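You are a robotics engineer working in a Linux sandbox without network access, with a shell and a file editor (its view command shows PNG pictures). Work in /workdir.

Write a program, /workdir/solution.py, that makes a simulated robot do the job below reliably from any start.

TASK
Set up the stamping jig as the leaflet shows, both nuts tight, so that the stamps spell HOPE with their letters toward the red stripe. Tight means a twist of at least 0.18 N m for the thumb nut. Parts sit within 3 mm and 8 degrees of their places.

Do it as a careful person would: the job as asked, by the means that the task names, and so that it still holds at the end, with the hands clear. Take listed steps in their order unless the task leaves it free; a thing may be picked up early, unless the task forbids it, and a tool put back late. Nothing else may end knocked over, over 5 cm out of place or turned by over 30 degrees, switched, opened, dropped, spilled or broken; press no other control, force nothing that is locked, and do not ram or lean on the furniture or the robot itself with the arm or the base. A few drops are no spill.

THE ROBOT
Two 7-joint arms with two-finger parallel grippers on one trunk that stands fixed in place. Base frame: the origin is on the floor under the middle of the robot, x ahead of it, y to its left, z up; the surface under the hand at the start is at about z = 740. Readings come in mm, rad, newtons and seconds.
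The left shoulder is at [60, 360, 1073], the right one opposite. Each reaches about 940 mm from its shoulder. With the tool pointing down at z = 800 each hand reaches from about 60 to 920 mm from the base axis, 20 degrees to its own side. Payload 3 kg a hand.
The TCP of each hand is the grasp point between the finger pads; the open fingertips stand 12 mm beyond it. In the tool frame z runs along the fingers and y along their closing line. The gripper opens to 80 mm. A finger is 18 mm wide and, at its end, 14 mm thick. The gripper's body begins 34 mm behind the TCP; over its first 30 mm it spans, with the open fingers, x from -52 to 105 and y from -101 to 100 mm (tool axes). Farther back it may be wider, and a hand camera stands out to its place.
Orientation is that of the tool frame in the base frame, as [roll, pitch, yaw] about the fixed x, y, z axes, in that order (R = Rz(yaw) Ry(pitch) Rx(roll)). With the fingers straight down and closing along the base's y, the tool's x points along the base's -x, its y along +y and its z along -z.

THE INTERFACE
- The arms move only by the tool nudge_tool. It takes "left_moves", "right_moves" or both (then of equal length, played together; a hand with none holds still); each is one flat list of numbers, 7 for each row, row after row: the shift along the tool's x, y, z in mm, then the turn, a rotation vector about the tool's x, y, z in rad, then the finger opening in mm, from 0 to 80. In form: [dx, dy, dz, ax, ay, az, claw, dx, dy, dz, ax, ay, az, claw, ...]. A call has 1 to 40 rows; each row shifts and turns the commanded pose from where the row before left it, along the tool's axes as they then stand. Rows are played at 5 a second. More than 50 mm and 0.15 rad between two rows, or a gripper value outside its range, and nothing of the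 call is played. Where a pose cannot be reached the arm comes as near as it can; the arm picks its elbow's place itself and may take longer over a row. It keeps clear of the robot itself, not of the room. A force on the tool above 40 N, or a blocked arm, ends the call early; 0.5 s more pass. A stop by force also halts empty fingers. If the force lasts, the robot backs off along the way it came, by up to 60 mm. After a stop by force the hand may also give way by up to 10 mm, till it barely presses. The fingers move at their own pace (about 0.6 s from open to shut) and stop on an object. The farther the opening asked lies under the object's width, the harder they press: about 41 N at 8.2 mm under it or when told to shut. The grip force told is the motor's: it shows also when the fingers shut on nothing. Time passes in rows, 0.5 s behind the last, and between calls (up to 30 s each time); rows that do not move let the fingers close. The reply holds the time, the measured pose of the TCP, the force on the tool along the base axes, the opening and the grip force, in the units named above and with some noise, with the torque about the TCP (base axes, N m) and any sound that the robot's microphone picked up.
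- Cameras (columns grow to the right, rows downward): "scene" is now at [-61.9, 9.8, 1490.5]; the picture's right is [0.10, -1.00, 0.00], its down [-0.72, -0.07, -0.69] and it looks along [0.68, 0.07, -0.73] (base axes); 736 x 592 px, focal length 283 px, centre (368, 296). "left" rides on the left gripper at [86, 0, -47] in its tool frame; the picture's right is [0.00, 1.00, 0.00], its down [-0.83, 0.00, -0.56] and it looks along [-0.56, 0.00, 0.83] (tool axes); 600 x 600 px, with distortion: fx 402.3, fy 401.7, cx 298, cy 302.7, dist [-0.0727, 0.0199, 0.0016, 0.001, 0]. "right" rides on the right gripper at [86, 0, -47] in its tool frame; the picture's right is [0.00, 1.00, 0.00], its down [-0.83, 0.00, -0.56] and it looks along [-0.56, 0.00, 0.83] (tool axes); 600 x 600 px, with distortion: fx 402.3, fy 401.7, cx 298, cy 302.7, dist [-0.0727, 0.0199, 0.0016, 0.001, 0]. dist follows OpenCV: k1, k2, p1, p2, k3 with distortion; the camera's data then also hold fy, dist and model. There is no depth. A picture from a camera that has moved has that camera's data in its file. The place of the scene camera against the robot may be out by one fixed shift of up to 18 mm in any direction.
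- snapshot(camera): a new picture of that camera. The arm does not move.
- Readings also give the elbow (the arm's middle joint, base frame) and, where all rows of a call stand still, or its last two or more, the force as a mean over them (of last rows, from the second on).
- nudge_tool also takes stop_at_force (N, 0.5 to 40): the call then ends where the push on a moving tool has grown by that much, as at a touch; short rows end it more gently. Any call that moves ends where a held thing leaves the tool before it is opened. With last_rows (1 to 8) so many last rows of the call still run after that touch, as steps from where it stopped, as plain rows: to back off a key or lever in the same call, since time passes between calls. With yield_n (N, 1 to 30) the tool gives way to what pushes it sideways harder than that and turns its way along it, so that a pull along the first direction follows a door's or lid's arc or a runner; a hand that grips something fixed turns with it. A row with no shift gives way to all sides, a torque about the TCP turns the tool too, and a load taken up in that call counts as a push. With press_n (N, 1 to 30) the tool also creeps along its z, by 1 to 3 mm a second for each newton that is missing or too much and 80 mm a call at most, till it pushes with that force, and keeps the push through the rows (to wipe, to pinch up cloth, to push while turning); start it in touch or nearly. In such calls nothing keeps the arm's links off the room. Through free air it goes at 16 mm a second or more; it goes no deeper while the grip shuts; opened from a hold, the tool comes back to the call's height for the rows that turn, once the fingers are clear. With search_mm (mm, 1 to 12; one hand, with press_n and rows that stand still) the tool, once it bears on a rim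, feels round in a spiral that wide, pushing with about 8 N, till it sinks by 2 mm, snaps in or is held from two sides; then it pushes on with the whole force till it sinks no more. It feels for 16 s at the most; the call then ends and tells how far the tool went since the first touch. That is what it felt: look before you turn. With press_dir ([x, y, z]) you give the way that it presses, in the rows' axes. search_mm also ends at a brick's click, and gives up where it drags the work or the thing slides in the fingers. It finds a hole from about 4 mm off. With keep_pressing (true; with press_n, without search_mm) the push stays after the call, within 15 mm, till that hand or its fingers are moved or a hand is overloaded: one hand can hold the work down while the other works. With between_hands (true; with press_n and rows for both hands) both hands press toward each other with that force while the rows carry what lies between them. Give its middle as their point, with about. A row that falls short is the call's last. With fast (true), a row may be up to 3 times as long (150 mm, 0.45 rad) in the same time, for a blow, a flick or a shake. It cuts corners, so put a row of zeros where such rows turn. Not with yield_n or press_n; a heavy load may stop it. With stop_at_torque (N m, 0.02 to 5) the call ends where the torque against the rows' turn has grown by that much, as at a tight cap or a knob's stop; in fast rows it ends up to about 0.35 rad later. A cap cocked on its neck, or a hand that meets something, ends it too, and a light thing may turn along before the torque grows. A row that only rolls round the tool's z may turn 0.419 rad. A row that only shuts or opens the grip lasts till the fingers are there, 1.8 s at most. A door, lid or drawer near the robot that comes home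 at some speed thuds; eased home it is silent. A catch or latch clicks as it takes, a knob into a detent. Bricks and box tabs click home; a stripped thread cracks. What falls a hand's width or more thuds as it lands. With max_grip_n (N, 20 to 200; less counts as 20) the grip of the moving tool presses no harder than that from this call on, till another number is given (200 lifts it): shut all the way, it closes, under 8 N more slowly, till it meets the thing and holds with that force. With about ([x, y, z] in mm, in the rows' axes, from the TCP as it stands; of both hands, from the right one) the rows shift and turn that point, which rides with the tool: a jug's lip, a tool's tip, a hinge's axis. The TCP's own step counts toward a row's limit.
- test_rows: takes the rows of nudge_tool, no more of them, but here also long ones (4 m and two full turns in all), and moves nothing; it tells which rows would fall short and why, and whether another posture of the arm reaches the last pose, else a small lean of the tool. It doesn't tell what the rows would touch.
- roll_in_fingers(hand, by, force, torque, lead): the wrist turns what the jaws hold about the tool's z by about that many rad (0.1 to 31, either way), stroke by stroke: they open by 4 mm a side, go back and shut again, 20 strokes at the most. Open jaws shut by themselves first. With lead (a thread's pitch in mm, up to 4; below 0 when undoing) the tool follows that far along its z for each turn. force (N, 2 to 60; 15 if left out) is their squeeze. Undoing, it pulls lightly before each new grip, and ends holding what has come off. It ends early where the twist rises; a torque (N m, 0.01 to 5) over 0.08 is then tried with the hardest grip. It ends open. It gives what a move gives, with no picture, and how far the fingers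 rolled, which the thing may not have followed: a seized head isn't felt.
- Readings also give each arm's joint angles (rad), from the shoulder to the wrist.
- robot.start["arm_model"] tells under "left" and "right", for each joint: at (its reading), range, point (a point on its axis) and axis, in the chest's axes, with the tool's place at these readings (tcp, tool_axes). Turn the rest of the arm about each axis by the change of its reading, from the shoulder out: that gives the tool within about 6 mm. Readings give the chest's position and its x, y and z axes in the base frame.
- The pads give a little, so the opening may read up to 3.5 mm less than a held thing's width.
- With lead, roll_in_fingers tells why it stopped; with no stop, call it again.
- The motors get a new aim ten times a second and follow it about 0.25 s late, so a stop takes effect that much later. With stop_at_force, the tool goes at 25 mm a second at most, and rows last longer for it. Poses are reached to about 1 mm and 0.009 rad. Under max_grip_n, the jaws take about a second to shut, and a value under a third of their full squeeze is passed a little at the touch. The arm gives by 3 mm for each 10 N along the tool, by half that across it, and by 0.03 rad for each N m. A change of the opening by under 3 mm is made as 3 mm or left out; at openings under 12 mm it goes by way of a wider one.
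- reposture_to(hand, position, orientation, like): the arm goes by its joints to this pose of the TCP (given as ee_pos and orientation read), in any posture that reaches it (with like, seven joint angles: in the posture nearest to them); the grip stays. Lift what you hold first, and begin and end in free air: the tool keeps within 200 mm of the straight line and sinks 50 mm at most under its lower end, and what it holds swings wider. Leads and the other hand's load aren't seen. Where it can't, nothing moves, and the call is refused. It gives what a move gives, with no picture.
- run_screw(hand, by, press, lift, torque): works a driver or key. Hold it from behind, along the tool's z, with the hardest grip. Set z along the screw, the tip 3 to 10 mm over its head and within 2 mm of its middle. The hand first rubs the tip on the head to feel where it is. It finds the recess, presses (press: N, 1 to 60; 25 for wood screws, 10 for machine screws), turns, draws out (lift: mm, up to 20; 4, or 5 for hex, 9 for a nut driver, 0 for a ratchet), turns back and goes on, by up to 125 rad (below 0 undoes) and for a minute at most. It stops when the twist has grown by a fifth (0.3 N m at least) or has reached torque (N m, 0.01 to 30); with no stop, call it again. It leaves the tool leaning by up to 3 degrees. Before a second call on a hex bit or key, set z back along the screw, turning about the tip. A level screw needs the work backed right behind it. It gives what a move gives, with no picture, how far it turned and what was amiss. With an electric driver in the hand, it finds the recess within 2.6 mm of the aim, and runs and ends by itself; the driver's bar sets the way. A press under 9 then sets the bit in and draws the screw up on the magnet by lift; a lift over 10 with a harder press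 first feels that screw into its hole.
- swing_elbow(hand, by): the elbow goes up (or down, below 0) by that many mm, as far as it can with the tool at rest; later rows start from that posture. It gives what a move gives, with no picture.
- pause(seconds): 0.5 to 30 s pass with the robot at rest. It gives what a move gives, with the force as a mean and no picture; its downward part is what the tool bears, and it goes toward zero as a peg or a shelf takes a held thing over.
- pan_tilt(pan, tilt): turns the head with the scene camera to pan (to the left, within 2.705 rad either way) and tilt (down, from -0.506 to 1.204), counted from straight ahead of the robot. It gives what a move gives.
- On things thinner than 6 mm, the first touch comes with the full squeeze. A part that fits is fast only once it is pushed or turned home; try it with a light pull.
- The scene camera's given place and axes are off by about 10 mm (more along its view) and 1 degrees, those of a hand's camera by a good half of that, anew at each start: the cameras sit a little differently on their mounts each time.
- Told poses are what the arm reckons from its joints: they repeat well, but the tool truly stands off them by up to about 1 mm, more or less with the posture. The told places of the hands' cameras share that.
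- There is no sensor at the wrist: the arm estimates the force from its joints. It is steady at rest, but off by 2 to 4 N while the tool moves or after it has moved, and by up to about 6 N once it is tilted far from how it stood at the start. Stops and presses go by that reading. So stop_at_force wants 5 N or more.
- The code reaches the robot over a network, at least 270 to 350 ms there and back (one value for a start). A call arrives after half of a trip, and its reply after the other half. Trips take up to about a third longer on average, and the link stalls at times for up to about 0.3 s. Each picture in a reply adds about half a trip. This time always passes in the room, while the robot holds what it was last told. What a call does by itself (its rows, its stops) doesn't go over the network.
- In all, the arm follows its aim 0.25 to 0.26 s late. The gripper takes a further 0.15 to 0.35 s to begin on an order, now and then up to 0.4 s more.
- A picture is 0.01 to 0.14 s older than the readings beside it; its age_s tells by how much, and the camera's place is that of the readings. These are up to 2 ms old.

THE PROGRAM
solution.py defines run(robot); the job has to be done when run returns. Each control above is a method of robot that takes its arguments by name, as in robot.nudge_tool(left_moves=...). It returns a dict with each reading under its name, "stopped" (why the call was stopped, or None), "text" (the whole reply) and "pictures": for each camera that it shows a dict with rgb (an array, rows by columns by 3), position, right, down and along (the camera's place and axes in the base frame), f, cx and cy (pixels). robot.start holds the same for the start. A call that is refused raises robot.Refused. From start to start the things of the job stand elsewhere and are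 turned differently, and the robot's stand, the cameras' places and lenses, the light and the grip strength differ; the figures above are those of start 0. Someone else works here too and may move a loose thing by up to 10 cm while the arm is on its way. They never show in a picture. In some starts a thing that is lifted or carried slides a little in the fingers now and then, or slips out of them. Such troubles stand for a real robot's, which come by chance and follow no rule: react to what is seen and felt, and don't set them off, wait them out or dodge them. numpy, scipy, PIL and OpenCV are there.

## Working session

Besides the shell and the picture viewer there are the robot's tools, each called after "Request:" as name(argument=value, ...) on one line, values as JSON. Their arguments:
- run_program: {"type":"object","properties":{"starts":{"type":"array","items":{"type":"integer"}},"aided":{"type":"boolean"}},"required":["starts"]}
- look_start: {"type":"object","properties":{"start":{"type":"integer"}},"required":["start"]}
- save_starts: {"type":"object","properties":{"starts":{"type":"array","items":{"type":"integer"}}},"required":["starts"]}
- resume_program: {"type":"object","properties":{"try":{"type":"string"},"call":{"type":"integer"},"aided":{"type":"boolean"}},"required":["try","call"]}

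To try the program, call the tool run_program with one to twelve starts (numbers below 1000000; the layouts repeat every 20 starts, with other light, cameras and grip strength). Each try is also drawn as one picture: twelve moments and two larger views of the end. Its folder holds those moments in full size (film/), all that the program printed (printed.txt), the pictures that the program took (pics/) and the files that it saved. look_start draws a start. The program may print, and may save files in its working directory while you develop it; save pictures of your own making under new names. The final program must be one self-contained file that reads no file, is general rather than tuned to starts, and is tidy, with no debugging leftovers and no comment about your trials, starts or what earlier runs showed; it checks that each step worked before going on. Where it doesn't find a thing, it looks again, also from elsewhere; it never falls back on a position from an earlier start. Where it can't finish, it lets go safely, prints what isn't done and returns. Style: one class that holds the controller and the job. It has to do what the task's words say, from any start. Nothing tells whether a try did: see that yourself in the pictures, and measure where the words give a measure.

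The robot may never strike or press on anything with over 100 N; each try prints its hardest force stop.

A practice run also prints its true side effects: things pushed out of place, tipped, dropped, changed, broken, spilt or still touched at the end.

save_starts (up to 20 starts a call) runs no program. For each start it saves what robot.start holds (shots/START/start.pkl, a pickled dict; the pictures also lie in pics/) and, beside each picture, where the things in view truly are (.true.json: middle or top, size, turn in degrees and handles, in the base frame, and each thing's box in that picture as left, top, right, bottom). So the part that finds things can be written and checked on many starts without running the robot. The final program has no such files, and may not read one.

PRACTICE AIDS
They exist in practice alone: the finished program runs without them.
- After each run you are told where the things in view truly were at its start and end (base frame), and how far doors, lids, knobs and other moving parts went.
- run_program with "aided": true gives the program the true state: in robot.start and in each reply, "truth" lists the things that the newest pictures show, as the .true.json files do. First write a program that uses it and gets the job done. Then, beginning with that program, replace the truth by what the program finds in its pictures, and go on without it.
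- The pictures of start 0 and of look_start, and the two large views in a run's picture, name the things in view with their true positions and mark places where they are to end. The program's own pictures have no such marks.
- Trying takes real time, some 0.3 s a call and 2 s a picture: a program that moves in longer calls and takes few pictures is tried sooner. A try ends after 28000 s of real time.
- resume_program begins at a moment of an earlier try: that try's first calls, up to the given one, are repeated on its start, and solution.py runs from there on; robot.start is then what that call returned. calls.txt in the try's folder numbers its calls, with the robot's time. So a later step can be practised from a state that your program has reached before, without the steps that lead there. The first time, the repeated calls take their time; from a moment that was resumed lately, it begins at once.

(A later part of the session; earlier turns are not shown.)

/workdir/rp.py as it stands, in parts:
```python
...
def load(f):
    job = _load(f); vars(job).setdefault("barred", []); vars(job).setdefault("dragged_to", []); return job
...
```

Request:
run_program(starts=[100,101,102,103,104,105,106,107,108,109])

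```text
start 100: the program ran to its end; ended at 1069 s after 331 calls; force stops 0; side effects: none; picture: runs/032_start100/film.png
truly, at the start (base frame, mm): brass name plate middle [612.0, 240.0, 760.0], turned -90.0 degrees; stamp guide middle [570.0, 100.0, 759.0], turned -88.0 degrees; blue letter stamp middle [702.0, -155.0, 785.0], turned -90.0 degrees; yellow letter stamp middle [702.0, -75.0, 785.0], turned -90.0 degrees; green letter stamp middle [702.0, -195.0, 785.0], turned -90.0 degrees; orange letter stamp middle [702.0, -115.0, 785.0], turned -90.0 degrees; thumb nut middle [767.0, -203.0, 756.0], turned 167.0 degrees; thumb nut middle [649.0, -223.0, 756.0], turned 60.0 degrees; stamping jig middle [637.0, 50.0, 777.0], turned -90.0 degrees; brown job board middle [667.0, 50.0, 755.0], turned -90.0 degrees; stamping jig leaflet middle [921.0, 135.0, 873.0], turned -97.0 degrees
truly, at the end (base frame, mm): brass name plate middle [638.0, 50.0, 778.0], turned -90.0 degrees; stamp guide middle [638.0, 50.0, 788.0], turned -90.0 degrees; blue letter stamp middle [638.0, 80.0, 814.0], turned -90.0 degrees; yellow letter stamp middle [638.0, 59.0, 814.0], turned -90.0 degrees; green letter stamp middle [638.0, 39.0, 814.0], turned -91.0 degrees; orange letter stamp middle [638.0, 20.0, 814.0], turned -90.0 degrees; thumb nut middle [637.0, 110.0, 805.0], turned 125.0 degrees; thumb nut middle [637.0, -10.0, 805.0], turned 63.0 degrees; teal mailer left inner wall middle [432.0, -586.0, 741.0], turned to -0.0 degrees (shut 90.0, open 0.0); teal mailer left wall top middle [432.0, -615.0, 741.0], turned to -0.0 degrees (shut 90.0, open 0.0); pendant box middle [522.0, -560.0, 749.0], turned -86.0 degrees; teal mailer left outer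 wall middle [432.0, -645.0, 741.0], turned to -0.0 degrees (shut 90.0, open 0.0); teal mailer left front ear middle [355.0, -653.0, 741.0], turned to -0.0 degrees (shut 90.0, open 0.0); teal mailer left back ear middle [509.0, -653.0, 741.0], turned to 0.0 degrees (shut 90.0, open 0.0); wax tin middle [612.0, -560.0, 748.0], turned -90.0 degrees; teal mailer left lid wing middle [587.0, -664.0, 741.0], turned to 0.0 degrees (shut 90.0, open 0.0)
truly, parts that move: teal mailer left inner wall turns from 90 (shut) to 0 (open) degrees: -0 at the start, -0 to -0 on the way, -0 at the end; teal mailer left wall top turns from 90 (shut) to 0 (open) degrees: -0 at the start, -0 to -0 on the way, -0 at the end; teal mailer left outer wall turns from 90 (shut) to 0 (open) degrees: -0 at the start, -0 to -0 on the way, -0 at the end; teal mailer left front ear turns from 90 (shut) to 0 (open) degrees: -0 at the start, -0 to -0 on the way, -0 at the end; teal mailer left back ear turns from 90 (shut) to 0 (open) degrees: 0 at the start, 0 to 0 on the way, 0 at the end; teal mailer left lid wing turns from 90 (shut) to 0 (open) degrees: 0 at the start, 0 to 0 on the way, 0 at the end
the guide slipped out of the fingers
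the nut is not yet down on the guide
The jig is set up and spells HOPE.

start 101: the program ran to its end; ended at 804 s after 254 calls; force stops 0; side effects: none; picture: runs/032_start101/film.png
truly, at the start (base frame, mm): brass name plate middle [562.0, 240.0, 760.0], turned -90.0 degrees; stamp guide middle [632.0, 240.0, 759.0], turned -90.0 degrees; blue letter stamp middle [652.0, -155.0, 785.0], turned -90.0 degrees; yellow letter stamp middle [652.0, -75.0, 785.0], turned -90.0 degrees; green letter stamp middle [652.0, -195.0, 785.0], turned -90.0 degrees; orange letter stamp middle [652.0, -115.0, 785.0], turned -90.0 degrees; thumb nut middle [696.0, -147.0, 756.0], turned 71.0 degrees; thumb nut middle [599.0, -166.0, 756.0], turned 28.0 degrees; stamping jig middle [587.0, 50.0, 777.0], turned -90.0 degrees; brown job board middle [617.0, 50.0, 755.0], turned -90.0 degrees; stamping jig leaflet middle [862.0, 46.0, 873.0], turned -89.0 degrees; wax tin middle [562.0, -560.0, 748.0], turned -90.0 degrees
truly, at the end (base frame, mm): brass name plate middle [586.0, 49.0, 778.0], turned -90.0 degrees; stamp guide middle [585.0, 50.0, 788.0], turned -90.0 degrees; blue letter stamp middle [585.0, 80.0, 814.0], turned -90.0 degrees; yellow letter stamp middle [585.0, 60.0, 814.0], turned -90.0 degrees; green letter stamp middle [585.0, 40.0, 814.0], turned -90.0 degrees; orange letter stamp middle [585.0, 20.0, 814.0], turned -90.0 degrees; thumb nut middle [585.0, 110.0, 805.0], turned 158.0 degrees; thumb nut middle [585.0, -10.0, 805.0], turned -68.0 degrees; pendant box middle [472.0, -560.0, 749.0], turned -86.0 degrees; teal mailer left inner wall middle [382.0, -586.0, 741.0], turned to -0.0 degrees (shut 90.0, open 0.0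); teal mailer left wall top middle [382.0, -615.0, 741.0], turned to -0.0 degrees (shut 90.0, open 0.0); teal mailer left outer wall middle [382.0, -645.0, 741.0], turned to -0.0 degrees (shut 90.0, open 0.0); teal mailer left back ear middle [459.0, -653.0, 741.0], turned to 0.0 degrees (shut 90.0, open 0.0); wax tin middle [562.0, -560.0, 748.0], turned -90.0 degrees; teal mailer left front ear middle [306.0, -653.0, 741.0], turned to -0.0 degrees (shut 90.0, open 0.0); teal mailer left lid wing middle [537.0, -664.0, 741.0], turned to 0.0 degrees (shut 90.0, open 0.0)
truly, parts that move: teal mailer left inner wall turns from 90 (shut) to 0 (open) degrees: -0 at the start, -0 to -0 on the way, -0 at the end; teal mailer left wall top turns from 90 (shut) to 0 (open) degrees: -0 at the start, -0 to -0 on the way, -0 at the end; teal mailer left outer wall turns from 90 (shut) to 0 (open) degrees: -0 at the start, -0 to -0 on the way, -0 at the end; teal mailer left back ear turns from 90 (shut) to 0 (open) degrees: 0 at the start, 0 to 0 on the way, 0 at the end; teal mailer left front ear turns from 90 (shut) to 0 (open) degrees: -0 at the start, -0 to -0 on the way, -0 at the end; teal mailer left lid wing turns from 90 (shut) to 0 (open) degrees: 0 at the start, 0 to 0 on the way, 0 at the end
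The jig is set up and spells HOPE.

start 102: the program ran to its end; ended at 1077 s after 289 calls; force stops 0; side effects: none; picture: runs/032_start102/film.png
truly, at the start (base frame, mm): brass name plate middle [612.0, 290.0, 760.0], turned -90.0 degrees; stamp guide middle [682.0, 290.0, 759.0], turned -90.0 degrees; blue letter stamp middle [702.0, -105.0, 785.0], turned -90.0 degrees; yellow letter stamp middle [702.0, -25.0, 785.0], turned -90.0 degrees; green letter stamp middle [702.0, -145.0, 785.0], turned -90.0 degrees; orange letter stamp middle [702.0, -65.0, 785.0], turned -90.0 degrees; thumb nut middle [627.0, -64.0, 756.0], turned -116.0 degrees; thumb nut middle [569.0, -41.0, 756.0], turned -123.0 degrees; stamping jig middle [637.0, 100.0, 777.0], turned -90.0 degrees; stamping jig leaflet middle [919.0, 198.0, 873.0], turned -97.0 degrees; brown job board middle [667.0, 100.0, 755.0], turned -90.0 degrees; pendant box middle [522.0, -510.0, 749.0], turned -86.0 degrees
truly, at the end (base frame, mm): brass name plate middle [635.0, 100.0, 778.0], turned -91.0 degrees; stamp guide middle [635.0, 99.0, 788.0], turned -91.0 degrees; blue letter stamp middle [636.0, 129.0, 814.0], turned -90.0 degrees; yellow letter stamp middle [635.0, 109.0, 814.0], turned -91.0 degrees; green letter stamp middle [635.0, 89.0, 814.0], turned -91.0 degrees; orange letter stamp middle [635.0, 69.0, 814.0], turned -91.0 degrees; thumb nut middle [635.0, 160.0, 805.0], turned -2.0 degrees; thumb nut middle [634.0, 40.0, 805.0], turned -129.0 degrees; teal mailer left inner wall middle [432.0, -536.0, 741.0], turned to -0.0 degrees (shut 90.0, open 0.0); teal mailer left wall top middle [432.0, -565.0, 741.0], turned to -0.0 degrees (shut 90.0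, open 0.0); teal mailer left outer wall middle [432.0, -595.0, 741.0], turned to -0.0 degrees (shut 90.0, open 0.0); teal mailer left front ear middle [355.0, -603.0, 741.0], turned to -0.0 degrees (shut 90.0, open 0.0); pendant box middle [522.0, -510.0, 749.0], turned -86.0 degrees; teal mailer left back ear middle [509.0, -603.0, 741.0], turned to 0.0 degrees (shut 90.0, open 0.0); teal mailer middle [432.0, -710.0, 741.0], turned -90.0 degrees; wax tin middle [612.0, -510.0, 748.0], turned -90.0 degrees
truly, parts that move: teal mailer left inner wall turns from 90 (shut) to 0 (open) degrees: -0 at the start, -0 to -0 on the way, -0 at the end; teal mailer left wall top turns from 90 (shut) to 0 (open) degrees: -0 at the start, -0 to -0 on the way, -0 at the end; teal mailer left outer wall turns from 90 (shut) to 0 (open) degrees: -0 at the start, -0 to -0 on the way, -0 at the end; teal mailer left front ear turns from 90 (shut) to 0 (open) degrees: -0 at the start, -0 to -0 on the way, -0 at the end; teal mailer left back ear turns from 90 (shut) to 0 (open) degrees: 0 at the start, 0 to 0 on the way, 0 at the end
The jig is set up and spells HOPE.

start 103: the program ran to its end; ended at 828 s after 255 calls; force stops 0; side effects: none; picture: runs/032_start103/film.png
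truly, at the start (base frame, mm): brass name plate middle [612.0, 240.0, 760.0], turned -90.0 degrees; stamp guide middle [682.0, 240.0, 759.0], turned -90.0 degrees; blue letter stamp middle [702.0, -155.0, 785.0], turned -90.0 degrees; yellow letter stamp middle [702.0, -75.0, 785.0], turned -90.0 degrees; green letter stamp middle [702.0, -195.0, 785.0], turned -90.0 degrees; orange letter stamp middle [702.0, -115.0, 785.0], turned -90.0 degrees; thumb nut middle [560.0, 175.0, 756.0], turned -107.0 degrees; thumb nut middle [595.0, -137.0, 756.0], turned -144.0 degrees; stamping jig middle [637.0, 50.0, 777.0], turned -90.0 degrees; brown job board middle [667.0, 50.0, 755.0], turned -90.0 degrees
truly, at the end (base frame, mm): brass name plate middle [638.0, 49.0, 778.0], turned -89.0 degrees; stamp guide middle [638.0, 49.0, 788.0], turned -89.0 degrees; blue letter stamp middle [638.0, 80.0, 814.0], turned -89.0 degrees; yellow letter stamp middle [638.0, 60.0, 814.0], turned -89.0 degrees; green letter stamp middle [638.0, 40.0, 814.0], turned -89.0 degrees; orange letter stamp middle [639.0, 20.0, 814.0], turned -90.0 degrees; thumb nut middle [638.0, -10.0, 805.0], turned -116.0 degrees; thumb nut middle [636.0, 110.0, 805.0], turned -115.0 degrees; teal mailer left inner wall middle [432.0, -586.0, 741.0], turned to -0.0 degrees (shut 90.0, open 0.0); teal mailer left wall top middle [432.0, -615.0, 741.0], turned to -0.0 degrees (shut 90.0, open 0.0); pendant box middle [522.0, -560.0, 749.0], turned -86.0 degrees; teal mailer left outer wall middle [432.0, -645.0, 741.0], turned to -0.0 degrees (shut 90.0, open 0.0); teal mailer left front ear middle [355.0, -653.0, 741.0], turned to -0.0 degrees (shut 90.0, open 0.0); teal mailer left back ear middle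 [509.0, -653.0, 741.0], turned to 0.0 degrees (shut 90.0, open 0.0); wax tin middle [612.0, -560.0, 748.0], turned -90.0 degrees; teal mailer left lid wing middle [587.0, -664.0, 741.0], turned to 0.0 degrees (shut 90.0, open 0.0)
truly, parts that move: teal mailer left inner wall turns from 90 (shut) to 0 (open) degrees: -0 at the start, -0 to -0 on the way, -0 at the end; teal mailer left wall top turns from 90 (shut) to 0 (open) degrees: -0 at the start, -0 to -0 on the way, -0 at the end; teal mailer left outer wall turns from 90 (shut) to 0 (open) degrees: -0 at the start, -0 to -0 on the way, -0 at the end; teal mailer left front ear turns from 90 (shut) to 0 (open) degrees: -0 at the start, -0 to -0 on the way, -0 at the end; teal mailer left back ear turns from 90 (shut) to 0 (open) degrees: 0 at the start, 0 to 0 on the way, 0 at the end; teal mailer left lid wing turns from 90 (shut) to 0 (open) degrees: 0 at the start, 0 to 0 on the way, 0 at the end
The jig is set up and spells HOPE.

start 104: the program ran to its end; ended at 1083 s after 335 calls; force stops 0; side effects: none; picture: runs/032_start104/film.png
truly, at the start (base frame, mm): brass name plate middle [612.0, 240.0, 760.0], turned -90.0 degrees; stamp guide middle [682.0, 240.0, 759.0], turned -90.0 degrees; blue letter stamp middle [702.0, -155.0, 785.0], turned -90.0 degrees; yellow letter stamp middle [702.0, -75.0, 785.0], turned -90.0 degrees; green letter stamp middle [702.0, -195.0, 785.0], turned -90.0 degrees; orange letter stamp middle [702.0, -115.0, 785.0], turned -90.0 degrees; thumb nut middle [785.0, -104.0, 751.0], turned 70.0 degrees; thumb nut middle [786.0, -218.0, 749.0], turned -69.0 degrees; stamping jig middle [637.0, 50.0, 777.0], turned -90.0 degrees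; brown job board middle [667.0, 50.0, 755.0], turned -90.0 degrees
truly, at the end (base frame, mm): brass name plate middle [636.0, 51.0, 778.0], turned -90.0 degrees; stamp guide middle [637.0, 50.0, 788.0], turned -90.0 degrees; blue letter stamp middle [637.0, 80.0, 814.0], turned -90.0 degrees; yellow letter stamp middle [636.0, 60.0, 814.0], turned -90.0 degrees; green letter stamp middle [637.0, 41.0, 814.0], turned -90.0 degrees; orange letter stamp middle [637.0, 20.0, 814.0], turned -90.0 degrees; thumb nut middle [636.0, 110.0, 805.0], turned -39.0 degrees; thumb nut middle [636.0, -10.0, 805.0], turned -65.0 degrees; teal mailer left inner wall middle [432.0, -586.0, 741.0], turned to -0.0 degrees (shut 90.0, open 0.0); teal mailer left wall top middle [432.0, -615.0, 741.0], turned to -0.0 degrees (shut 90.0, open 0.0); pendant box middle [522.0, -560.0, 749.0], turned -86.0 degrees; teal mailer left outer wall middle [432.0, -645.0, 741.0], turned to -0.0 degrees (shut 90.0, open 0.0); teal mailer left front ear middle [355.0, -653.0, 741.0], turned to -0.0 degrees (shut 90.0, open 0.0); teal mailer left back ear middle [509.0, -653.0, 741.0], turned to 0.0 degrees (shut 90.0, open 0.0); wax tin middle [612.0, -560.0, 748.0], turned -90.0 degrees; teal mailer left lid wing middle [587.0, -664.0, 741.0], turned to 0.0 degrees (shut 90.0, open 0.0)
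truly, parts that move: teal mailer left inner wall turns from 90 (shut) to 0 (open) degrees: -0 at the start, -0 to -0 on the way, -0 at the end; teal mailer left wall top turns from 90 (shut) to 0 (open) degrees: -0 at the start, -0 to -0 on the way, -0 at the end; teal mailer left outer wall turns from 90 (shut) to 0 (open) degrees: -0 at the start, -0 to -0 on the way, -0 at the end; teal mailer left front ear turns from 90 (shut) to 0 (open) degrees: -0 at the start, -0 to -0 on the way, -0 at the end; teal mailer left back ear turns from 90 (shut) to 0 (open) degrees: 0 at the start, 0 to 0 on the way, 0 at the end; teal mailer left lid wing turns from 90 (shut) to 0 (open) degrees: 0 at the start, 0 to 0 on the way, 0 at the end
The jig is set up and spells HOPE.

start 105: the program ran to its end; ended at 822 s after 264 calls; force stops 0; side effects: none; picture: runs/032_start105/film.png
truly, at the start (base frame, mm): brass name plate middle [612.0, 290.0, 760.0], turned -90.0 degrees; stamp guide middle [682.0, 290.0, 759.0], turned -90.0 degrees; blue letter stamp middle [702.0, -105.0, 785.0], turned -90.0 degrees; yellow letter stamp middle [702.0, -25.0, 785.0], turned -90.0 degrees; green letter stamp middle [702.0, -145.0, 785.0], turned -90.0 degrees; orange letter stamp middle [702.0, -65.0, 785.0], turned -90.0 degrees; thumb nut middle [743.0, -173.0, 756.0], turned -131.0 degrees; thumb nut middle [621.0, -146.0, 756.0], turned -132.0 degrees; stamping jig middle [637.0, 100.0, 777.0], turned -90.0 degrees; brown job board middle [667.0, 100.0, 755.0], turned -90.0 degrees; wax tin middle [612.0, -510.0, 748.0], turned -90.0 degrees; pendant box middle [522.0, -510.0, 749.0], turned -86.0 degrees; stamping jig leaflet middle [938.0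, 129.0, 873.0], turned -86.0 degrees; teal mailer left inner wall middle [432.0, -536.0, 741.0], turned to -0.0 degrees (shut 90.0, open 0.0)
truly, at the end (base frame, mm): brass name plate middle [635.0, 100.0, 778.0], turned -90.0 degrees; stamp guide middle [635.0, 100.0, 788.0], turned -89.0 degrees; blue letter stamp middle [634.0, 130.0, 814.0], turned -89.0 degrees; yellow letter stamp middle [634.0, 110.0, 814.0], turned -90.0 degrees; green letter stamp middle [635.0, 91.0, 814.0], turned -89.0 degrees; orange letter stamp middle [635.0, 70.0, 814.0], turned -90.0 degrees; thumb nut middle [635.0, 40.0, 805.0], turned -41.0 degrees; thumb nut middle [635.0, 160.0, 805.0], turned 155.0 degrees; teal mailer left inner wall middle [432.0, -536.0, 741.0], turned to -0.0 degrees (shut 90.0, open 0.0); teal mailer left wall top middle [432.0, -565.0, 741.0], turned to -0.0 degrees (shut 90.0, open 0.0); teal mailer left outer wall middle [432.0, -595.0, 741.0], turned to -0.0 degrees (shut 90.0, open 0.0); pendant box middle [522.0, -510.0, 749.0], turned -86.0 degrees; teal mailer left front ear middle [356.0, -603.0, 741.0], turned to -0.0 degrees (shut 90.0, open 0.0); teal mailer left back ear middle [509.0, -603.0, 741.0], turned to 0.0 degrees (shut 90.0, open 0.0); wax tin middle [612.0, -510.0, 748.0], turned -90.0 degrees; teal mailer middle [432.0, -710.0, 741.0], turned -90.0 degrees
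truly, parts that move: teal mailer left inner wall turns from 90 (shut) to 0 (open) degrees: -0 at the start, -0 to -0 on the way, -0 at the end; teal mailer left wall top turns from 90 (shut) to 0 (open) degrees: -0 at the start, -0 to -0 on the way, -0 at the end; teal mailer left outer wall turns from 90 (shut) to 0 (open) degrees: -0 at the start, -0 to -0 on the way, -0 at the end; teal mailer left front ear turns from 90 (shut) to 0 (open) degrees: -0 at the start, -0 to -0 on the way, -0 at the end; teal mailer left back ear turns from 90 (shut) to 0 (open) degrees: 0 at the start, 0 to 0 on the way, 0 at the end
The jig is set up and spells HOPE.

start 106: the program ran to its end; ended at 1156 s after 302 calls; force stops 0; side effects: none; picture: runs/032_start106/film.png
truly, at the start (base frame, mm): brass name plate middle [612.0, 240.0, 760.0], turned -90.0 degrees; stamp guide middle [682.0, 240.0, 759.0], turned -90.0 degrees; blue letter stamp middle [702.0, -155.0, 785.0], turned -90.0 degrees; yellow letter stamp middle [702.0, -75.0, 785.0], turned -90.0 degrees; green letter stamp middle [702.0, -195.0, 785.0], turned -90.0 degrees; orange letter stamp middle [702.0, -115.0, 785.0], turned -90.0 degrees; thumb nut middle [569.0, 133.0, 756.0], turned -175.0 degrees; thumb nut middle [642.0, -224.0, 756.0], turned -127.0 degrees; stamping jig middle [637.0, 50.0, 777.0], turned -90.0 degrees; brown job board middle [667.0, 50.0, 755.0], turned -90.0 degrees; wax tin middle [612.0, -560.0, 748.0], turned -90.0 degrees; pendant box middle [522.0, -560.0, 749.0], turned -86.0 degrees; stamping jig leaflet middle [912.0, 170.0, 873.0], turned -84.0 degrees
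truly, at the end (base frame, mm): stamp guide middle [635.0, 50.0, 788.0], turned -91.0 degrees; blue letter stamp middle [636.0, 80.0, 814.0], turned -91.0 degrees; yellow letter stamp middle [636.0, 60.0, 814.0], turned -91.0 degrees; green letter stamp middle [635.0, 40.0, 814.0], turned -91.0 degrees; orange letter stamp middle [635.0, 20.0, 814.0], turned -91.0 degrees; thumb nut middle [635.0, -10.0, 805.0], turned -114.0 degrees; thumb nut middle [636.0, 110.0, 805.0], turned -113.0 degrees; teal mailer left inner wall middle [432.0, -586.0, 741.0], turned to -0.0 degrees (shut 90.0, open 0.0); teal mailer left wall top middle [432.0, -615.0, 741.0], turned to -0.0 degrees (shut 90.0, open 0.0); pendant box middle [522.0, -560.0, 749.0], turned -86.0 degrees; teal mailer left outer wall middle [432.0, -645.0, 741.0], turned to -0.0 degrees (shut 90.0, open 0.0); teal mailer left front ear middle [356.0, -653.0, 741.0], turned to -0.0 degrees (shut 90.0, open 0.0); teal mailer left back ear middle [509.0, -653.0, 741.0], turned to 0.0 degrees (shut 90.0, open 0.0); wax tin middle [612.0, -560.0, 748.0], turned -90.0 degrees; teal mailer left lid wing middle [587.0, -664.0, 741.0], turned to 0.0 degrees (shut 90.0, open 0.0); teal mailer middle [432.0, -760.0, 741.0], turned -90.0 degrees
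truly, parts that move: teal mailer left inner wall turns from 90 (shut) to 0 (open) degrees: -0 at the start, -0 to -0 on the way, -0 at the end; teal mailer left wall top turns from 90 (shut) to 0 (open) degrees: -0 at the start, -0 to -0 on the way, -0 at the end; teal mailer left outer wall turns from 90 (shut) to 0 (open) degrees: -0 at the start, -0 to -0 on the way, -0 at the end; teal mailer left front ear turns from 90 (shut) to 0 (open) degrees: -0 at the start, -0 to -0 on the way, -0 at the end; teal mailer left back ear turns from 90 (shut) to 0 (open) degrees: 0 at the start, 0 to 0 on the way, 0 at the end; teal mailer left lid wing turns from 90 (shut) to 0 (open) degrees: 0 at the start, 0 to 0 on the way, 0 at the end
the nut slipped out of the fingers
The jig is set up and spells HOPE.

start 107: the program ran to its end; ended at 983 s after 328 calls; force stops 0; side effects: none; picture: runs/032_start107/film.png
truly, at the start (base frame, mm): brass name plate middle [562.0, 240.0, 760.0], turned -90.0 degrees; stamp guide middle [632.0, 240.0, 759.0], turned -90.0 degrees; blue letter stamp middle [652.0, -155.0, 785.0], turned -90.0 degrees; yellow letter stamp middle [652.0, -75.0, 785.0], turned -90.0 degrees; green letter stamp middle [652.0, -195.0, 785.0], turned -90.0 degrees; orange letter stamp middle [652.0, -115.0, 785.0], turned -90.0 degrees; thumb nut middle [528.0, -107.0, 756.0], turned 142.0 degrees; thumb nut middle [611.0, -189.0, 756.0], turned -31.0 degrees; stamping jig middle [587.0, 50.0, 777.0], turned -90.0 degrees; brown job board middle [617.0, 50.0, 755.0], turned -90.0 degrees; stamping jig leaflet middle [880.0, 119.0, 873.0], turned -81.0 degrees; wax tin middle [562.0, -560.0, 748.0], turned -90.0 degrees
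truly, at the end (base frame, mm): brass name plate middle [587.0, 50.0, 778.0], turned -91.0 degrees; stamp guide middle [588.0, 50.0, 788.0], turned -91.0 degrees; blue letter stamp middle [589.0, 81.0, 814.0], turned -90.0 degrees; yellow letter stamp middle [588.0, 61.0, 814.0], turned -91.0 degrees; green letter stamp middle [588.0, 41.0, 814.0], turned -90.0 degrees; orange letter stamp middle [588.0, 21.0, 814.0], turned -91.0 degrees; thumb nut middle [587.0, -10.0, 805.0], turned 129.0 degrees; thumb nut middle [588.0, 110.0, 805.0], turned -127.0 degrees; pendant box middle [472.0, -560.0, 749.0], turned -86.0 degrees; teal mailer left inner wall middle [382.0, -586.0, 741.0], turned to -0.0 degrees (shut 90.0, open 0.0); teal mailer left wall top middle [382.0, -615.0, 741.0], turned to -0.0 degrees (shut 90.0, open 0.0); teal mailer left outer wall middle [382.0, -645.0, 741.0], turned to -0.0 degrees (shut 90.0, open 0.0); teal mailer left back ear middle [459.0, -653.0, 741.0], turned to 0.0 degrees (shut 90.0, open 0.0); wax tin middle [562.0, -560.0, 748.0], turned -90.0 degrees; teal mailer left front ear middle [306.0, -653.0, 741.0], turned to -0.0 degrees (shut 90.0, open 0.0); teal mailer left lid wing middle [537.0, -664.0, 741.0], turned to 0.0 degrees (shut 90.0, open 0.0)
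truly, parts that move: teal mailer left inner wall turns from 90 (shut) to 0 (open) degrees: -0 at the start, -0 to -0 on the way, -0 at the end; teal mailer left wall top turns from 90 (shut) to 0 (open) degrees: -0 at the start, -0 to -0 on the way, -0 at the end; teal mailer left outer wall turns from 90 (shut) to 0 (open) degrees: -0 at the start, -0 to -0 on the way, -0 at the end; teal mailer left back ear turns from 90 (shut) to 0 (open) degrees: 0 at the start, 0 to 0 on the way, 0 at the end; teal mailer left front ear turns from 90 (shut) to 0 (open) degrees: -0 at the start, -0 to -0 on the way, -0 at the end; teal mailer left lid wing turns from 90 (shut) to 0 (open) degrees: 0 at the start, 0 to 0 on the way, 0 at the end
the stamp slipped out of the fingers
The jig is set up and spells HOPE.

start 108: the program ran to its end; ended at 1005 s after 302 calls; force stops 0; side effects: none; picture: runs/032_start108/film.png
truly, at the start (base frame, mm): brass name plate middle [712.0, 240.0, 760.0], turned -90.0 degrees; stamp guide middle [782.0, 240.0, 759.0], turned -90.0 degrees; blue letter stamp middle [802.0, -155.0, 785.0], turned -90.0 degrees; yellow letter stamp middle [802.0, -75.0, 785.0], turned -90.0 degrees; green letter stamp middle [802.0, -195.0, 785.0], turned -90.0 degrees; orange letter stamp middle [802.0, -115.0, 785.0], turned -90.0 degrees; thumb nut middle [887.0, -140.0, 749.0], turned -21.0 degrees; thumb nut middle [665.0, 16.0, 756.0], turned -23.0 degrees; stamping jig middle [737.0, 50.0, 777.0], turned -90.0 degrees; brown job board middle [767.0, 50.0, 755.0], turned -90.0 degrees; pendant box middle [622.0, -560.0, 749.0], turned -86.0 degrees; teal mailer left inner wall middle [532.0, -586.0, 741.0], turned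 to -0.0 degrees (shut 90.0, open 0.0); wax tin middle [712.0, -560.0, 748.0], turned -90.0 degrees; teal mailer left wall top middle [532.0, -615.0, 741.0], turned to -0.0 degrees (shut 90.0, open 0.0)
truly, at the end (base frame, mm): stamp guide middle [733.0, 51.0, 788.0], turned -90.0 degrees; blue letter stamp middle [733.0, 80.0, 814.0], turned -90.0 degrees; yellow letter stamp middle [733.0, 61.0, 814.0], turned -90.0 degrees; green letter stamp middle [733.0, 41.0, 814.0], turned -90.0 degrees; orange letter stamp middle [734.0, 21.0, 814.0], turned -90.0 degrees; thumb nut middle [734.0, 110.0, 805.0], turned -50.0 degrees; thumb nut middle [734.0, -10.0, 805.0], turned 41.0 degrees; teal mailer left front ear middle [455.0, -653.0, 741.0], turned to -0.0 degrees (shut 90.0, open 0.0); teal mailer left inner wall middle [532.0, -586.0, 741.0], turned to -0.0 degrees (shut 90.0, open 0.0); teal mailer left wall top middle [532.0, -615.0, 741.0], turned to -0.0 degrees (shut 90.0, open 0.0); teal mailer left outer wall middle [532.0, -645.0, 741.0], turned to -0.0 degrees (shut 90.0, open 0.0); pendant box middle [622.0, -560.0, 749.0], turned -86.0 degrees; teal mailer left back ear middle [609.0, -653.0, 741.0], turned to 0.0 degrees (shut 90.0, open 0.0); teal mailer front wall middle [454.0, -760.0, 741.0], turned to 0.0 degrees (shut 90.0, open 0.0); teal mailer middle [532.0, -760.0, 741.0], turned -90.0 degrees; wax tin middle [712.0, -560.0, 748.0], turned -90.0 degrees
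truly, parts that move: teal mailer left inner wall turns from 90 (shut) to 0 (open) degrees: -0 at the start, -0 to -0 on the way, -0 at the end; teal mailer left wall top turns from 90 (shut) to 0 (open) degrees: -0 at the start, -0 to -0 on the way, -0 at the end; teal mailer left front ear turns from 90 (shut) to 0 (open) degrees: -0 at the start, -0 to -0 on the way, -0 at the end; teal mailer left outer wall turns from 90 (shut) to 0 (open) degrees: -0 at the start, -0 to -0 on the way, -0 at the end; teal mailer left back ear turns from 90 (shut) to 0 (open) degrees: 0 at the start, 0 to 0 on the way, 0 at the end; teal mailer front wall turns from 90 (shut) to 0 (open) degrees: 0 at the start, 0 to 0 on the way, 0 at the end
The jig is set up and spells HOPE.

start 109: the program ran to its end; ended at 2029 s after 549 calls; force stops 0; side effects: none; picture: runs/032_start109/film.png
truly, at the start (base frame, mm): brass name plate middle [662.0, 190.0, 760.0], turned -90.0 degrees; stamp guide middle [732.0, 190.0, 759.0], turned -90.0 degrees; blue letter stamp middle [752.0, -205.0, 785.0], turned -90.0 degrees; yellow letter stamp middle [752.0, -125.0, 785.0], turned -90.0 degrees; green letter stamp middle [752.0, -245.0, 785.0], turned -90.0 degrees; orange letter stamp middle [752.0, -165.0, 785.0], turned -90.0 degrees; thumb nut middle [619.0, 150.0, 756.0], turned 153.0 degrees; thumb nut middle [824.0, -192.0, 756.0], turned -160.0 degrees; stamping jig middle [687.0, 0.0, 777.0], turned -90.0 degrees; brown job board middle [717.0, 0.0, 755.0], turned -90.0 degrees
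truly, at the end (base frame, mm): brass name plate middle [699.0, 4.0, 778.0], turned -97.0 degrees; stamp guide middle [699.0, 5.0, 788.0], turned -97.0 degrees; blue letter stamp middle [753.0, -205.0, 785.0], turned -90.0 degrees; yellow letter stamp middle [753.0, -125.0, 785.0], turned -90.0 degrees; green letter stamp middle [753.0, -245.0, 785.0], turned -90.0 degrees; orange letter stamp middle [753.0, -165.0, 785.0], turned -90.0 degrees; thumb nut middle [692.0, -55.0, 805.0], turned 80.0 degrees; thumb nut middle [706.0, 65.0, 805.0], turned 84.0 degrees; teal mailer left inner wall middle [482.0, -636.0, 741.0], turned to -0.0 degrees (shut 90.0, open 0.0); teal mailer left wall top middle [482.0, -665.0, 741.0], turned to -0.0 degrees (shut 90.0, open 0.0); pendant box middle [572.0, -610.0, 749.0], turned -86.0 degrees; teal mailer left front ear middle [406.0, -703.0, 741.0], turned to -0.0 degrees (shut 90.0, open 0.0); teal mailer left outer wall middle [482.0, -695.0, 741.0], turned to -0.0 degrees (shut 90.0, open 0.0); teal mailer left back ear middle [559.0, -703.0, 741.0], turned to 0.0 degrees (shut 90.0, open 0.0); wax tin middle [662.0, -610.0, 748.0], turned -90.0 degrees; teal mailer front wall middle [405.0, -810.0, 741.0], turned to 0.0 degrees (shut 90.0, open 0.0)
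truly, parts that move: teal mailer left inner wall turns from 90 (shut) to 0 (open) degrees: -0 at the start, -0 to -0 on the way, -0 at the end; teal mailer left wall top turns from 90 (shut) to 0 (open) degrees: -0 at the start, -0 to -0 on the way, -0 at the end; teal mailer left front ear turns from 90 (shut) to 0 (open) degrees: -0 at the start, -0 to -0 on the way, -0 at the end; teal mailer left outer wall turns from 90 (shut) to 0 (open) degrees: -0 at the start, -0 to -0 on the way, -0 at the end; teal mailer left back ear turns from 90 (shut) to 0 (open) degrees: 0 at the start, 0 to 0 on the way, 0 at the end; teal mailer front wall turns from 90 (shut) to 0 (open) degrees: 0 at the start, 0 to 0 on the way, 0 at the end
the nut was missed by the fingers
the nut cannot be reached
the nut is not yet down on the guide
the nut is not yet down on the guide
the nut is not yet down on the guide
the nut is not yet down on the guide
the nut is not yet down on the guide
the nut is not yet down on the guide
the nut is not yet down on the guide
the nut is not yet down on the guide
Not done: tighten a nut, set the stamps, check the word
```

View /workdir/runs/032_start109/film.png

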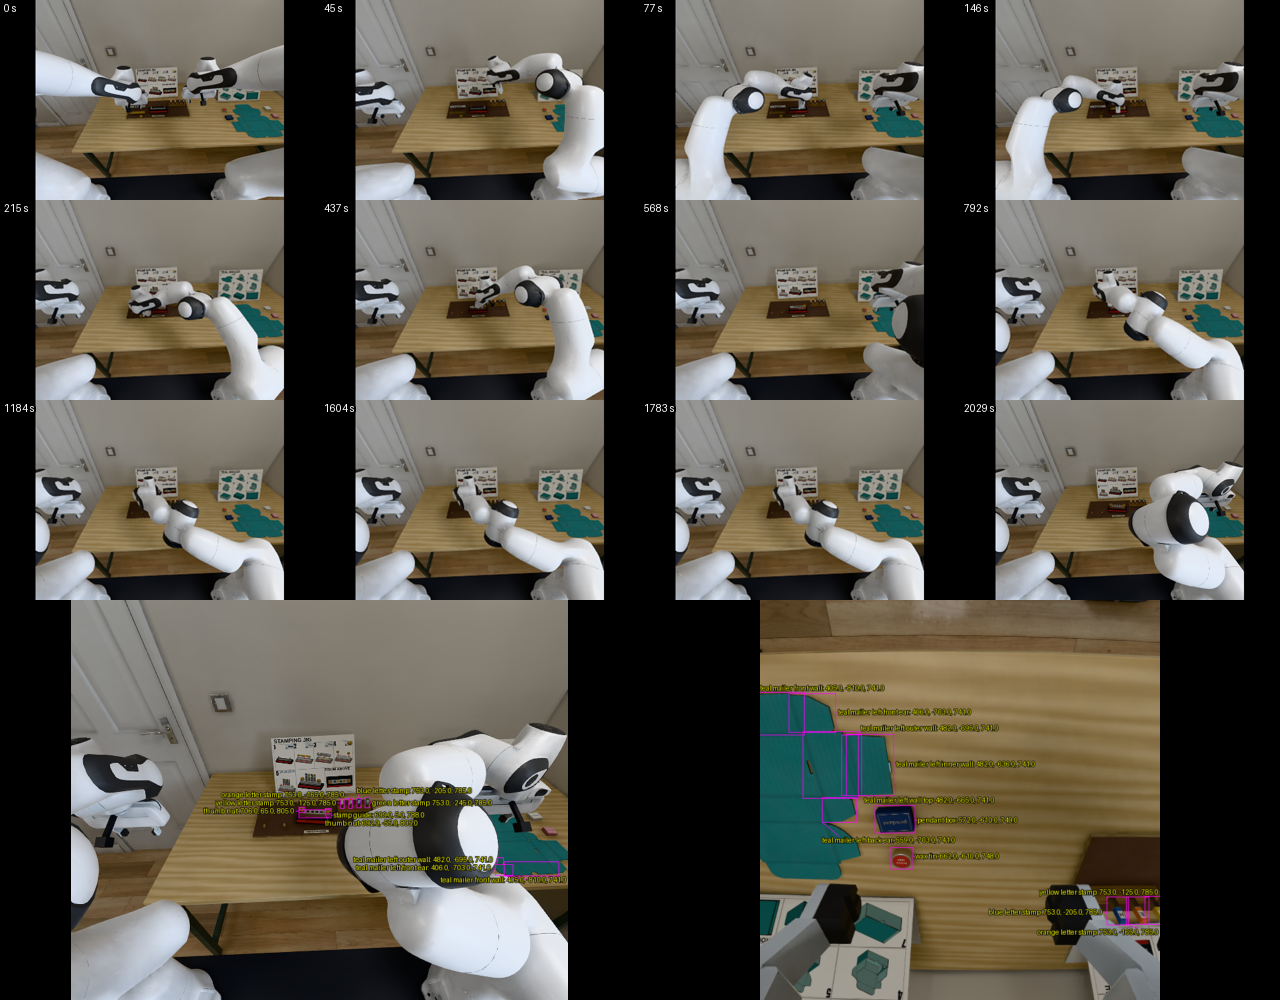

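```bash
cd /workdir && ls runs/032_start109 && ls runs/032_start109/pics | tail -12 && ls runs/032_start109/pics | wc -l && cut -c1-200 runs/032_start109/calls.txt | grep -n -i roll | head -60
```

```text
calls.txt
film
film.png
pics
printed.txt
solution.py
570_right.json
570_right.png
575_right.json
575_right.png
581_right.json
581_right.png
587_right.json
587_right.png
593_right.json
593_right.png
600_right.json
600_right.png
264
119:119 325.9 s roll_in_fingers
124:124 410.4 s roll_in_fingers
129:129 436.8 s roll_in_fingers
240:240 864.2 s roll_in_fingers
245:245 948.6 s roll_in_fingers
250:250 976.3 s roll_in_fingers
260:260 1001.8 s roll_in_fingers
266:266 1020.9 s roll_in_fingers
272:272 1039.8 s roll_in_fingers
277:277 1057.8 s roll_in_fingers
281:281 1074.5 s roll_in_fingers
286:286 1092.5 s roll_in_fingers
293:293 1121.8 s roll_in_fingers
302:302 1145.5 s roll_in_fingers
309:309 1165.6 s roll_in_fingers
314:314 1183.5 s roll_in_fingers
319:319 1201.2 s roll_in_fingers
325:325 1220.3 s roll_in_fingers
330:330 1238.3 s roll_in_fingers
335:335 1274.5 s roll_in_fingers
349:349 1304.6 s roll_in_fingers
353:353 1321.4 s roll_in_fingers
358:358 1339.4 s roll_in_fingers
363:363 1357.5 s roll_in_fingers
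368:368 1375.9 s roll_in_fingers
373:373 1393.9 s roll_in_fingers
378:378 1430.2 s roll_in_fingers
388:388 1455.7 s roll_in_fingers
393:393 1474.5 s roll_in_fingers
398:398 1492.9 s roll_in_fingers
403:403 1511.2 s roll_in_fingers
408:408 1529.4 s roll_in_fingers
413:413 1547.5 s roll_in_fingers
418:418 1574.9 s roll_in_fingers
431:431 1604.0 s roll_in_fingers
436:436 1621.9 s roll_in_fingers
440:440 1638.9 s roll_in_fingers
445:445 1657.3 s roll_in_fingers
450:450 1675.4 s roll_in_fingers
455:455 1693.5 s roll_in_fingers
459:459 1719.4 s roll_in_fingers
468:468 1743.4 s roll_in_fingers
472:472 1762.4 s roll_in_fingers
476:476 1780.6 s roll_in_fingers
481:481 1799.2 s roll_in_fingers
487:487 1818.7 s roll_in_fingers
495:495 1840.8 s roll_in_fingers
500:500 1867.7 s roll_in_fingers
510:510 1893.6 s roll_in_fingers
516:516 1913.3 s roll_in_fingers
521:521 1932.0 s roll_in_fingers
527:527 1951.3 s roll_in_fingers
533:533 1971.4 s roll_in_fingers
538:538 1990.1 s roll_in_fingers
543:543 2015.9 s roll_in_fingers
```

```bash
cd /workdir && sed -n '128,262p' runs/032_start109/calls.txt | awk '{printf "%s:%s:%s ", $1,$2,substr($4,1,5)}'; echo; ls runs/032_start109/pics | grep png | tr '\n' ' '; cat runs/032_start109/pics/600_right.json
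```

```text
128:415.4:nudge 129:436.8:roll_ 130:438.6:nudge 131:440.2:nudge 132:442.4:nudge 133:442.7:snaps 134:454.8:nudge 135:456.2:nudge 136:456.5:snaps 137:458.4:nudge 138:460.2:nudge 139:462.0:nudge 140:464.3:nudge 141:465.7:nudge 142:470.6:nudge 143:472.4:nudge 144:476.7:nudge 145:477.0:snaps 146:481.0:nudge 147:481.3:snaps 148:485.4:nudge 149:485.7:snaps 150:489.6:nudge 151:493.9:nudge 152:494.3:snaps 153:498.3:nudge 154:498.7:snaps 155:502.6:nudge 156:503.0:snaps 157:527.6:nudge 158:528.0:snaps 159:530.8:nudge 160:531.2:snaps 161:534.4:nudge 162:534.7:snaps 163:568.2:nudge 164:572.5:nudge 165:572.8:snaps 166:576.9:nudge 167:577.2:snaps 168:581.2:nudge 169:581.5:snaps 170:585.3:nudge 171:589.5:nudge 172:589.9:snaps 173:594.0:nudge 174:594.3:snaps 175:598.3:nudge 176:598.6:snaps 177:623.0:nudge 178:623.3:snaps 179:626.1:nudge 180:626.6:snaps 181:629.9:nudge 182:630.2:snaps 183:659.8:nudge 184:661.6:nudge 185:661.9:snaps 186:663.7:nudge 187:664.9:nudge 188:666.7:nudge 189:668.5:nudge 190:670.5:nudge 191:671.8:nudge 192:672.1:snaps 193:682.5:nudge 194:686.6:nudge 195:688.1:nudge 196:689.9:nudge 197:691.3:nudge 198:695.9:nudge 199:698.1:nudge 200:702.3:nudge 201:702.7:snaps 202:706.8:nudge 203:707.1:snaps 204:711.1:nudge 205:711.5:snaps 206:715.4:nudge 207:719.8:nudge 208:720.3:snaps 209:724.4:nudge 210:724.7:snaps 211:728.8:nudge 212:729.1:snaps 213:752.0:nudge 214:753.8:nudge 215:754.1:snaps 216:755.9:nudge 217:757.1:nudge 218:759.2:nudge 219:761.0:nudge 220:763.1:nudge 221:764.3:nudge 222:764.6:snaps 223:769.1:nudge 224:769.5:snaps 225:770.9:nudge 226:772.1:nudge 227:773.4:nudge 228:775.0:nudge 229:776.6:nudge 230:776.9:snaps 231:780.3:nudge 232:782.5:nudge 233:784.2:nudge 234:785.6:nudge 235:790.5:nudge 236:792.1:nudge 237:793.6:nudge 238:793.9:snaps 239:795.8:nudge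 240:864.2:roll_ 241:865.9:nudge 242:866.2:snaps 243:871.8:nudge 244:873.0:nudge 245:948.6:roll_ 246:950.2:nudge 247:950.5:snaps 248:951.9:nudge 249:953.1:nudge 250:976.3:roll_ 251:977.9:nudge 252:979.4:nudge 253:981.5:nudge 254:982.0:snaps 255:983.8:nudge 256:985.3:nudge 257:985.6:snaps 258:987.4:nudge 259:988.7:nudge 260:1001.8:roll_ 261:1003.6:nudge 262:1003.9:snaps 
000_left.png 000_right.png 000_scene.png 004_right.png 007_right.png 009_right.png 012_right.png 014_right.png 017_right.png 019_right.png 022_right.png 024_right.png 027_right.png 029_right.png 033_left.png 036_left.png 038_left.png 041_left.png 043_left.png 046_left.png 049_left.png 051_left.png 054_left.png 058_left.png 065_left.png 067_left.png 072_left.png 076_left.png 080_left.png 087_left.png 089_left.png 102_left.png 105_left.png 111_right.png 119_right.png 122_right.png 133_right.png 142_right.png 147_right.png 153_right.png 161_right.png 164_right.png 174_left.png 176_left.png 179_left.png 182_right.png 184_right.png 186_right.png 189_right.png 191_right.png 193_right.png 197_left.png 199_left.png 201_left.png 204_right.png 206_right.png 209_right.png 211_right.png 213_right.png 216_right.png 219_right.png 227_right.png 237_left.png 239_left.png 241_left.png 244_right.png 246_right.png 248_right.png 252_right.png 259_right.png 261_right.png 267_right.png 276_right.png 281_right.png 287_right.png 294_right.png 297_right.png 303_right.png 309_right.png 315_right.png 321_right.png 325_right.png 330_right.png 340_right.png 343_right.png 347_right.png 354_right.png 360_right.png 365_right.png 371_right.png 376_right.png 384_right.png 387_right.png 396_right.png 400_right.png 405_right.png 411_right.png 416_right.png 421_right.png 429_right.png 432_right.png 437_right.png 442_right.png 447_right.png 453_right.png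 458_right.png 463_right.png 470_right.png 473_right.png 482_right.png 487_right.png 491_right.png 496_right.png 501_right.png 507_right.png 513_right.png 516_right.png 520_right.png 524_right.png 528_right.png 534_right.png 540_right.png 548_right.png 555_right.png 558_right.png 564_right.png 570_right.png 575_right.png 581_right.png 587_right.png 593_right.png 600_right.png {"position": [697.3, -18.8, 902.6], "right": [-0.9925, 0.122, 0.001], "down": [0.1014, 0.8204, 0.5628], "along": [0.0678, 0.5587, -0.8265], "f": 402.3, "cx": 298.0, "cy": 302.7, "fy": 401.7, "dist": [-0.0727, 0.0199, 0.0016, 0.001, 0], "model": "radial", "age_s": 0.028}
```

```bash
cd /workdir && python -c "
from PIL import Image
import json
ns=['174_left','182_right','204_right','213_right','216_right','219_right','227_right','259_right','287_right','294_right','343_right','347_right']
import os
W=400
im=Image.new('RGB',(W*4,W*3))
for i,n in enumerate(ns):
    im.paste(Image.open(f'runs/032_start109/pics/{n}.png').resize((W,W)),((i%4)*W,(i//4)*W))
    print(n,json.load(open(f'runs/032_start109/pics/{n}.json'))['position'])
im.save('v/a.png')
"
```

```text
174_left [586.3, -0.4, 1018.7]
182_right [586.4, -0.3, 1019.1]
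204_right [585.9, -0.1, 1018.4]
213_right [705.9, -230.5, 936.8]
216_right [805.6, -253.6, 941.2]
219_right [782.5, -258.1, 829.2]
227_right [782.6, -259.4, 827.3]
259_right [785.0, -222.0, 855.5]
287_right [683.8, -20.5, 856.9]
294_right [690.1, -21.9, 899.6]
343_right [689.9, -21.6, 902.9]
347_right [680.9, -21.5, 858.7]
```

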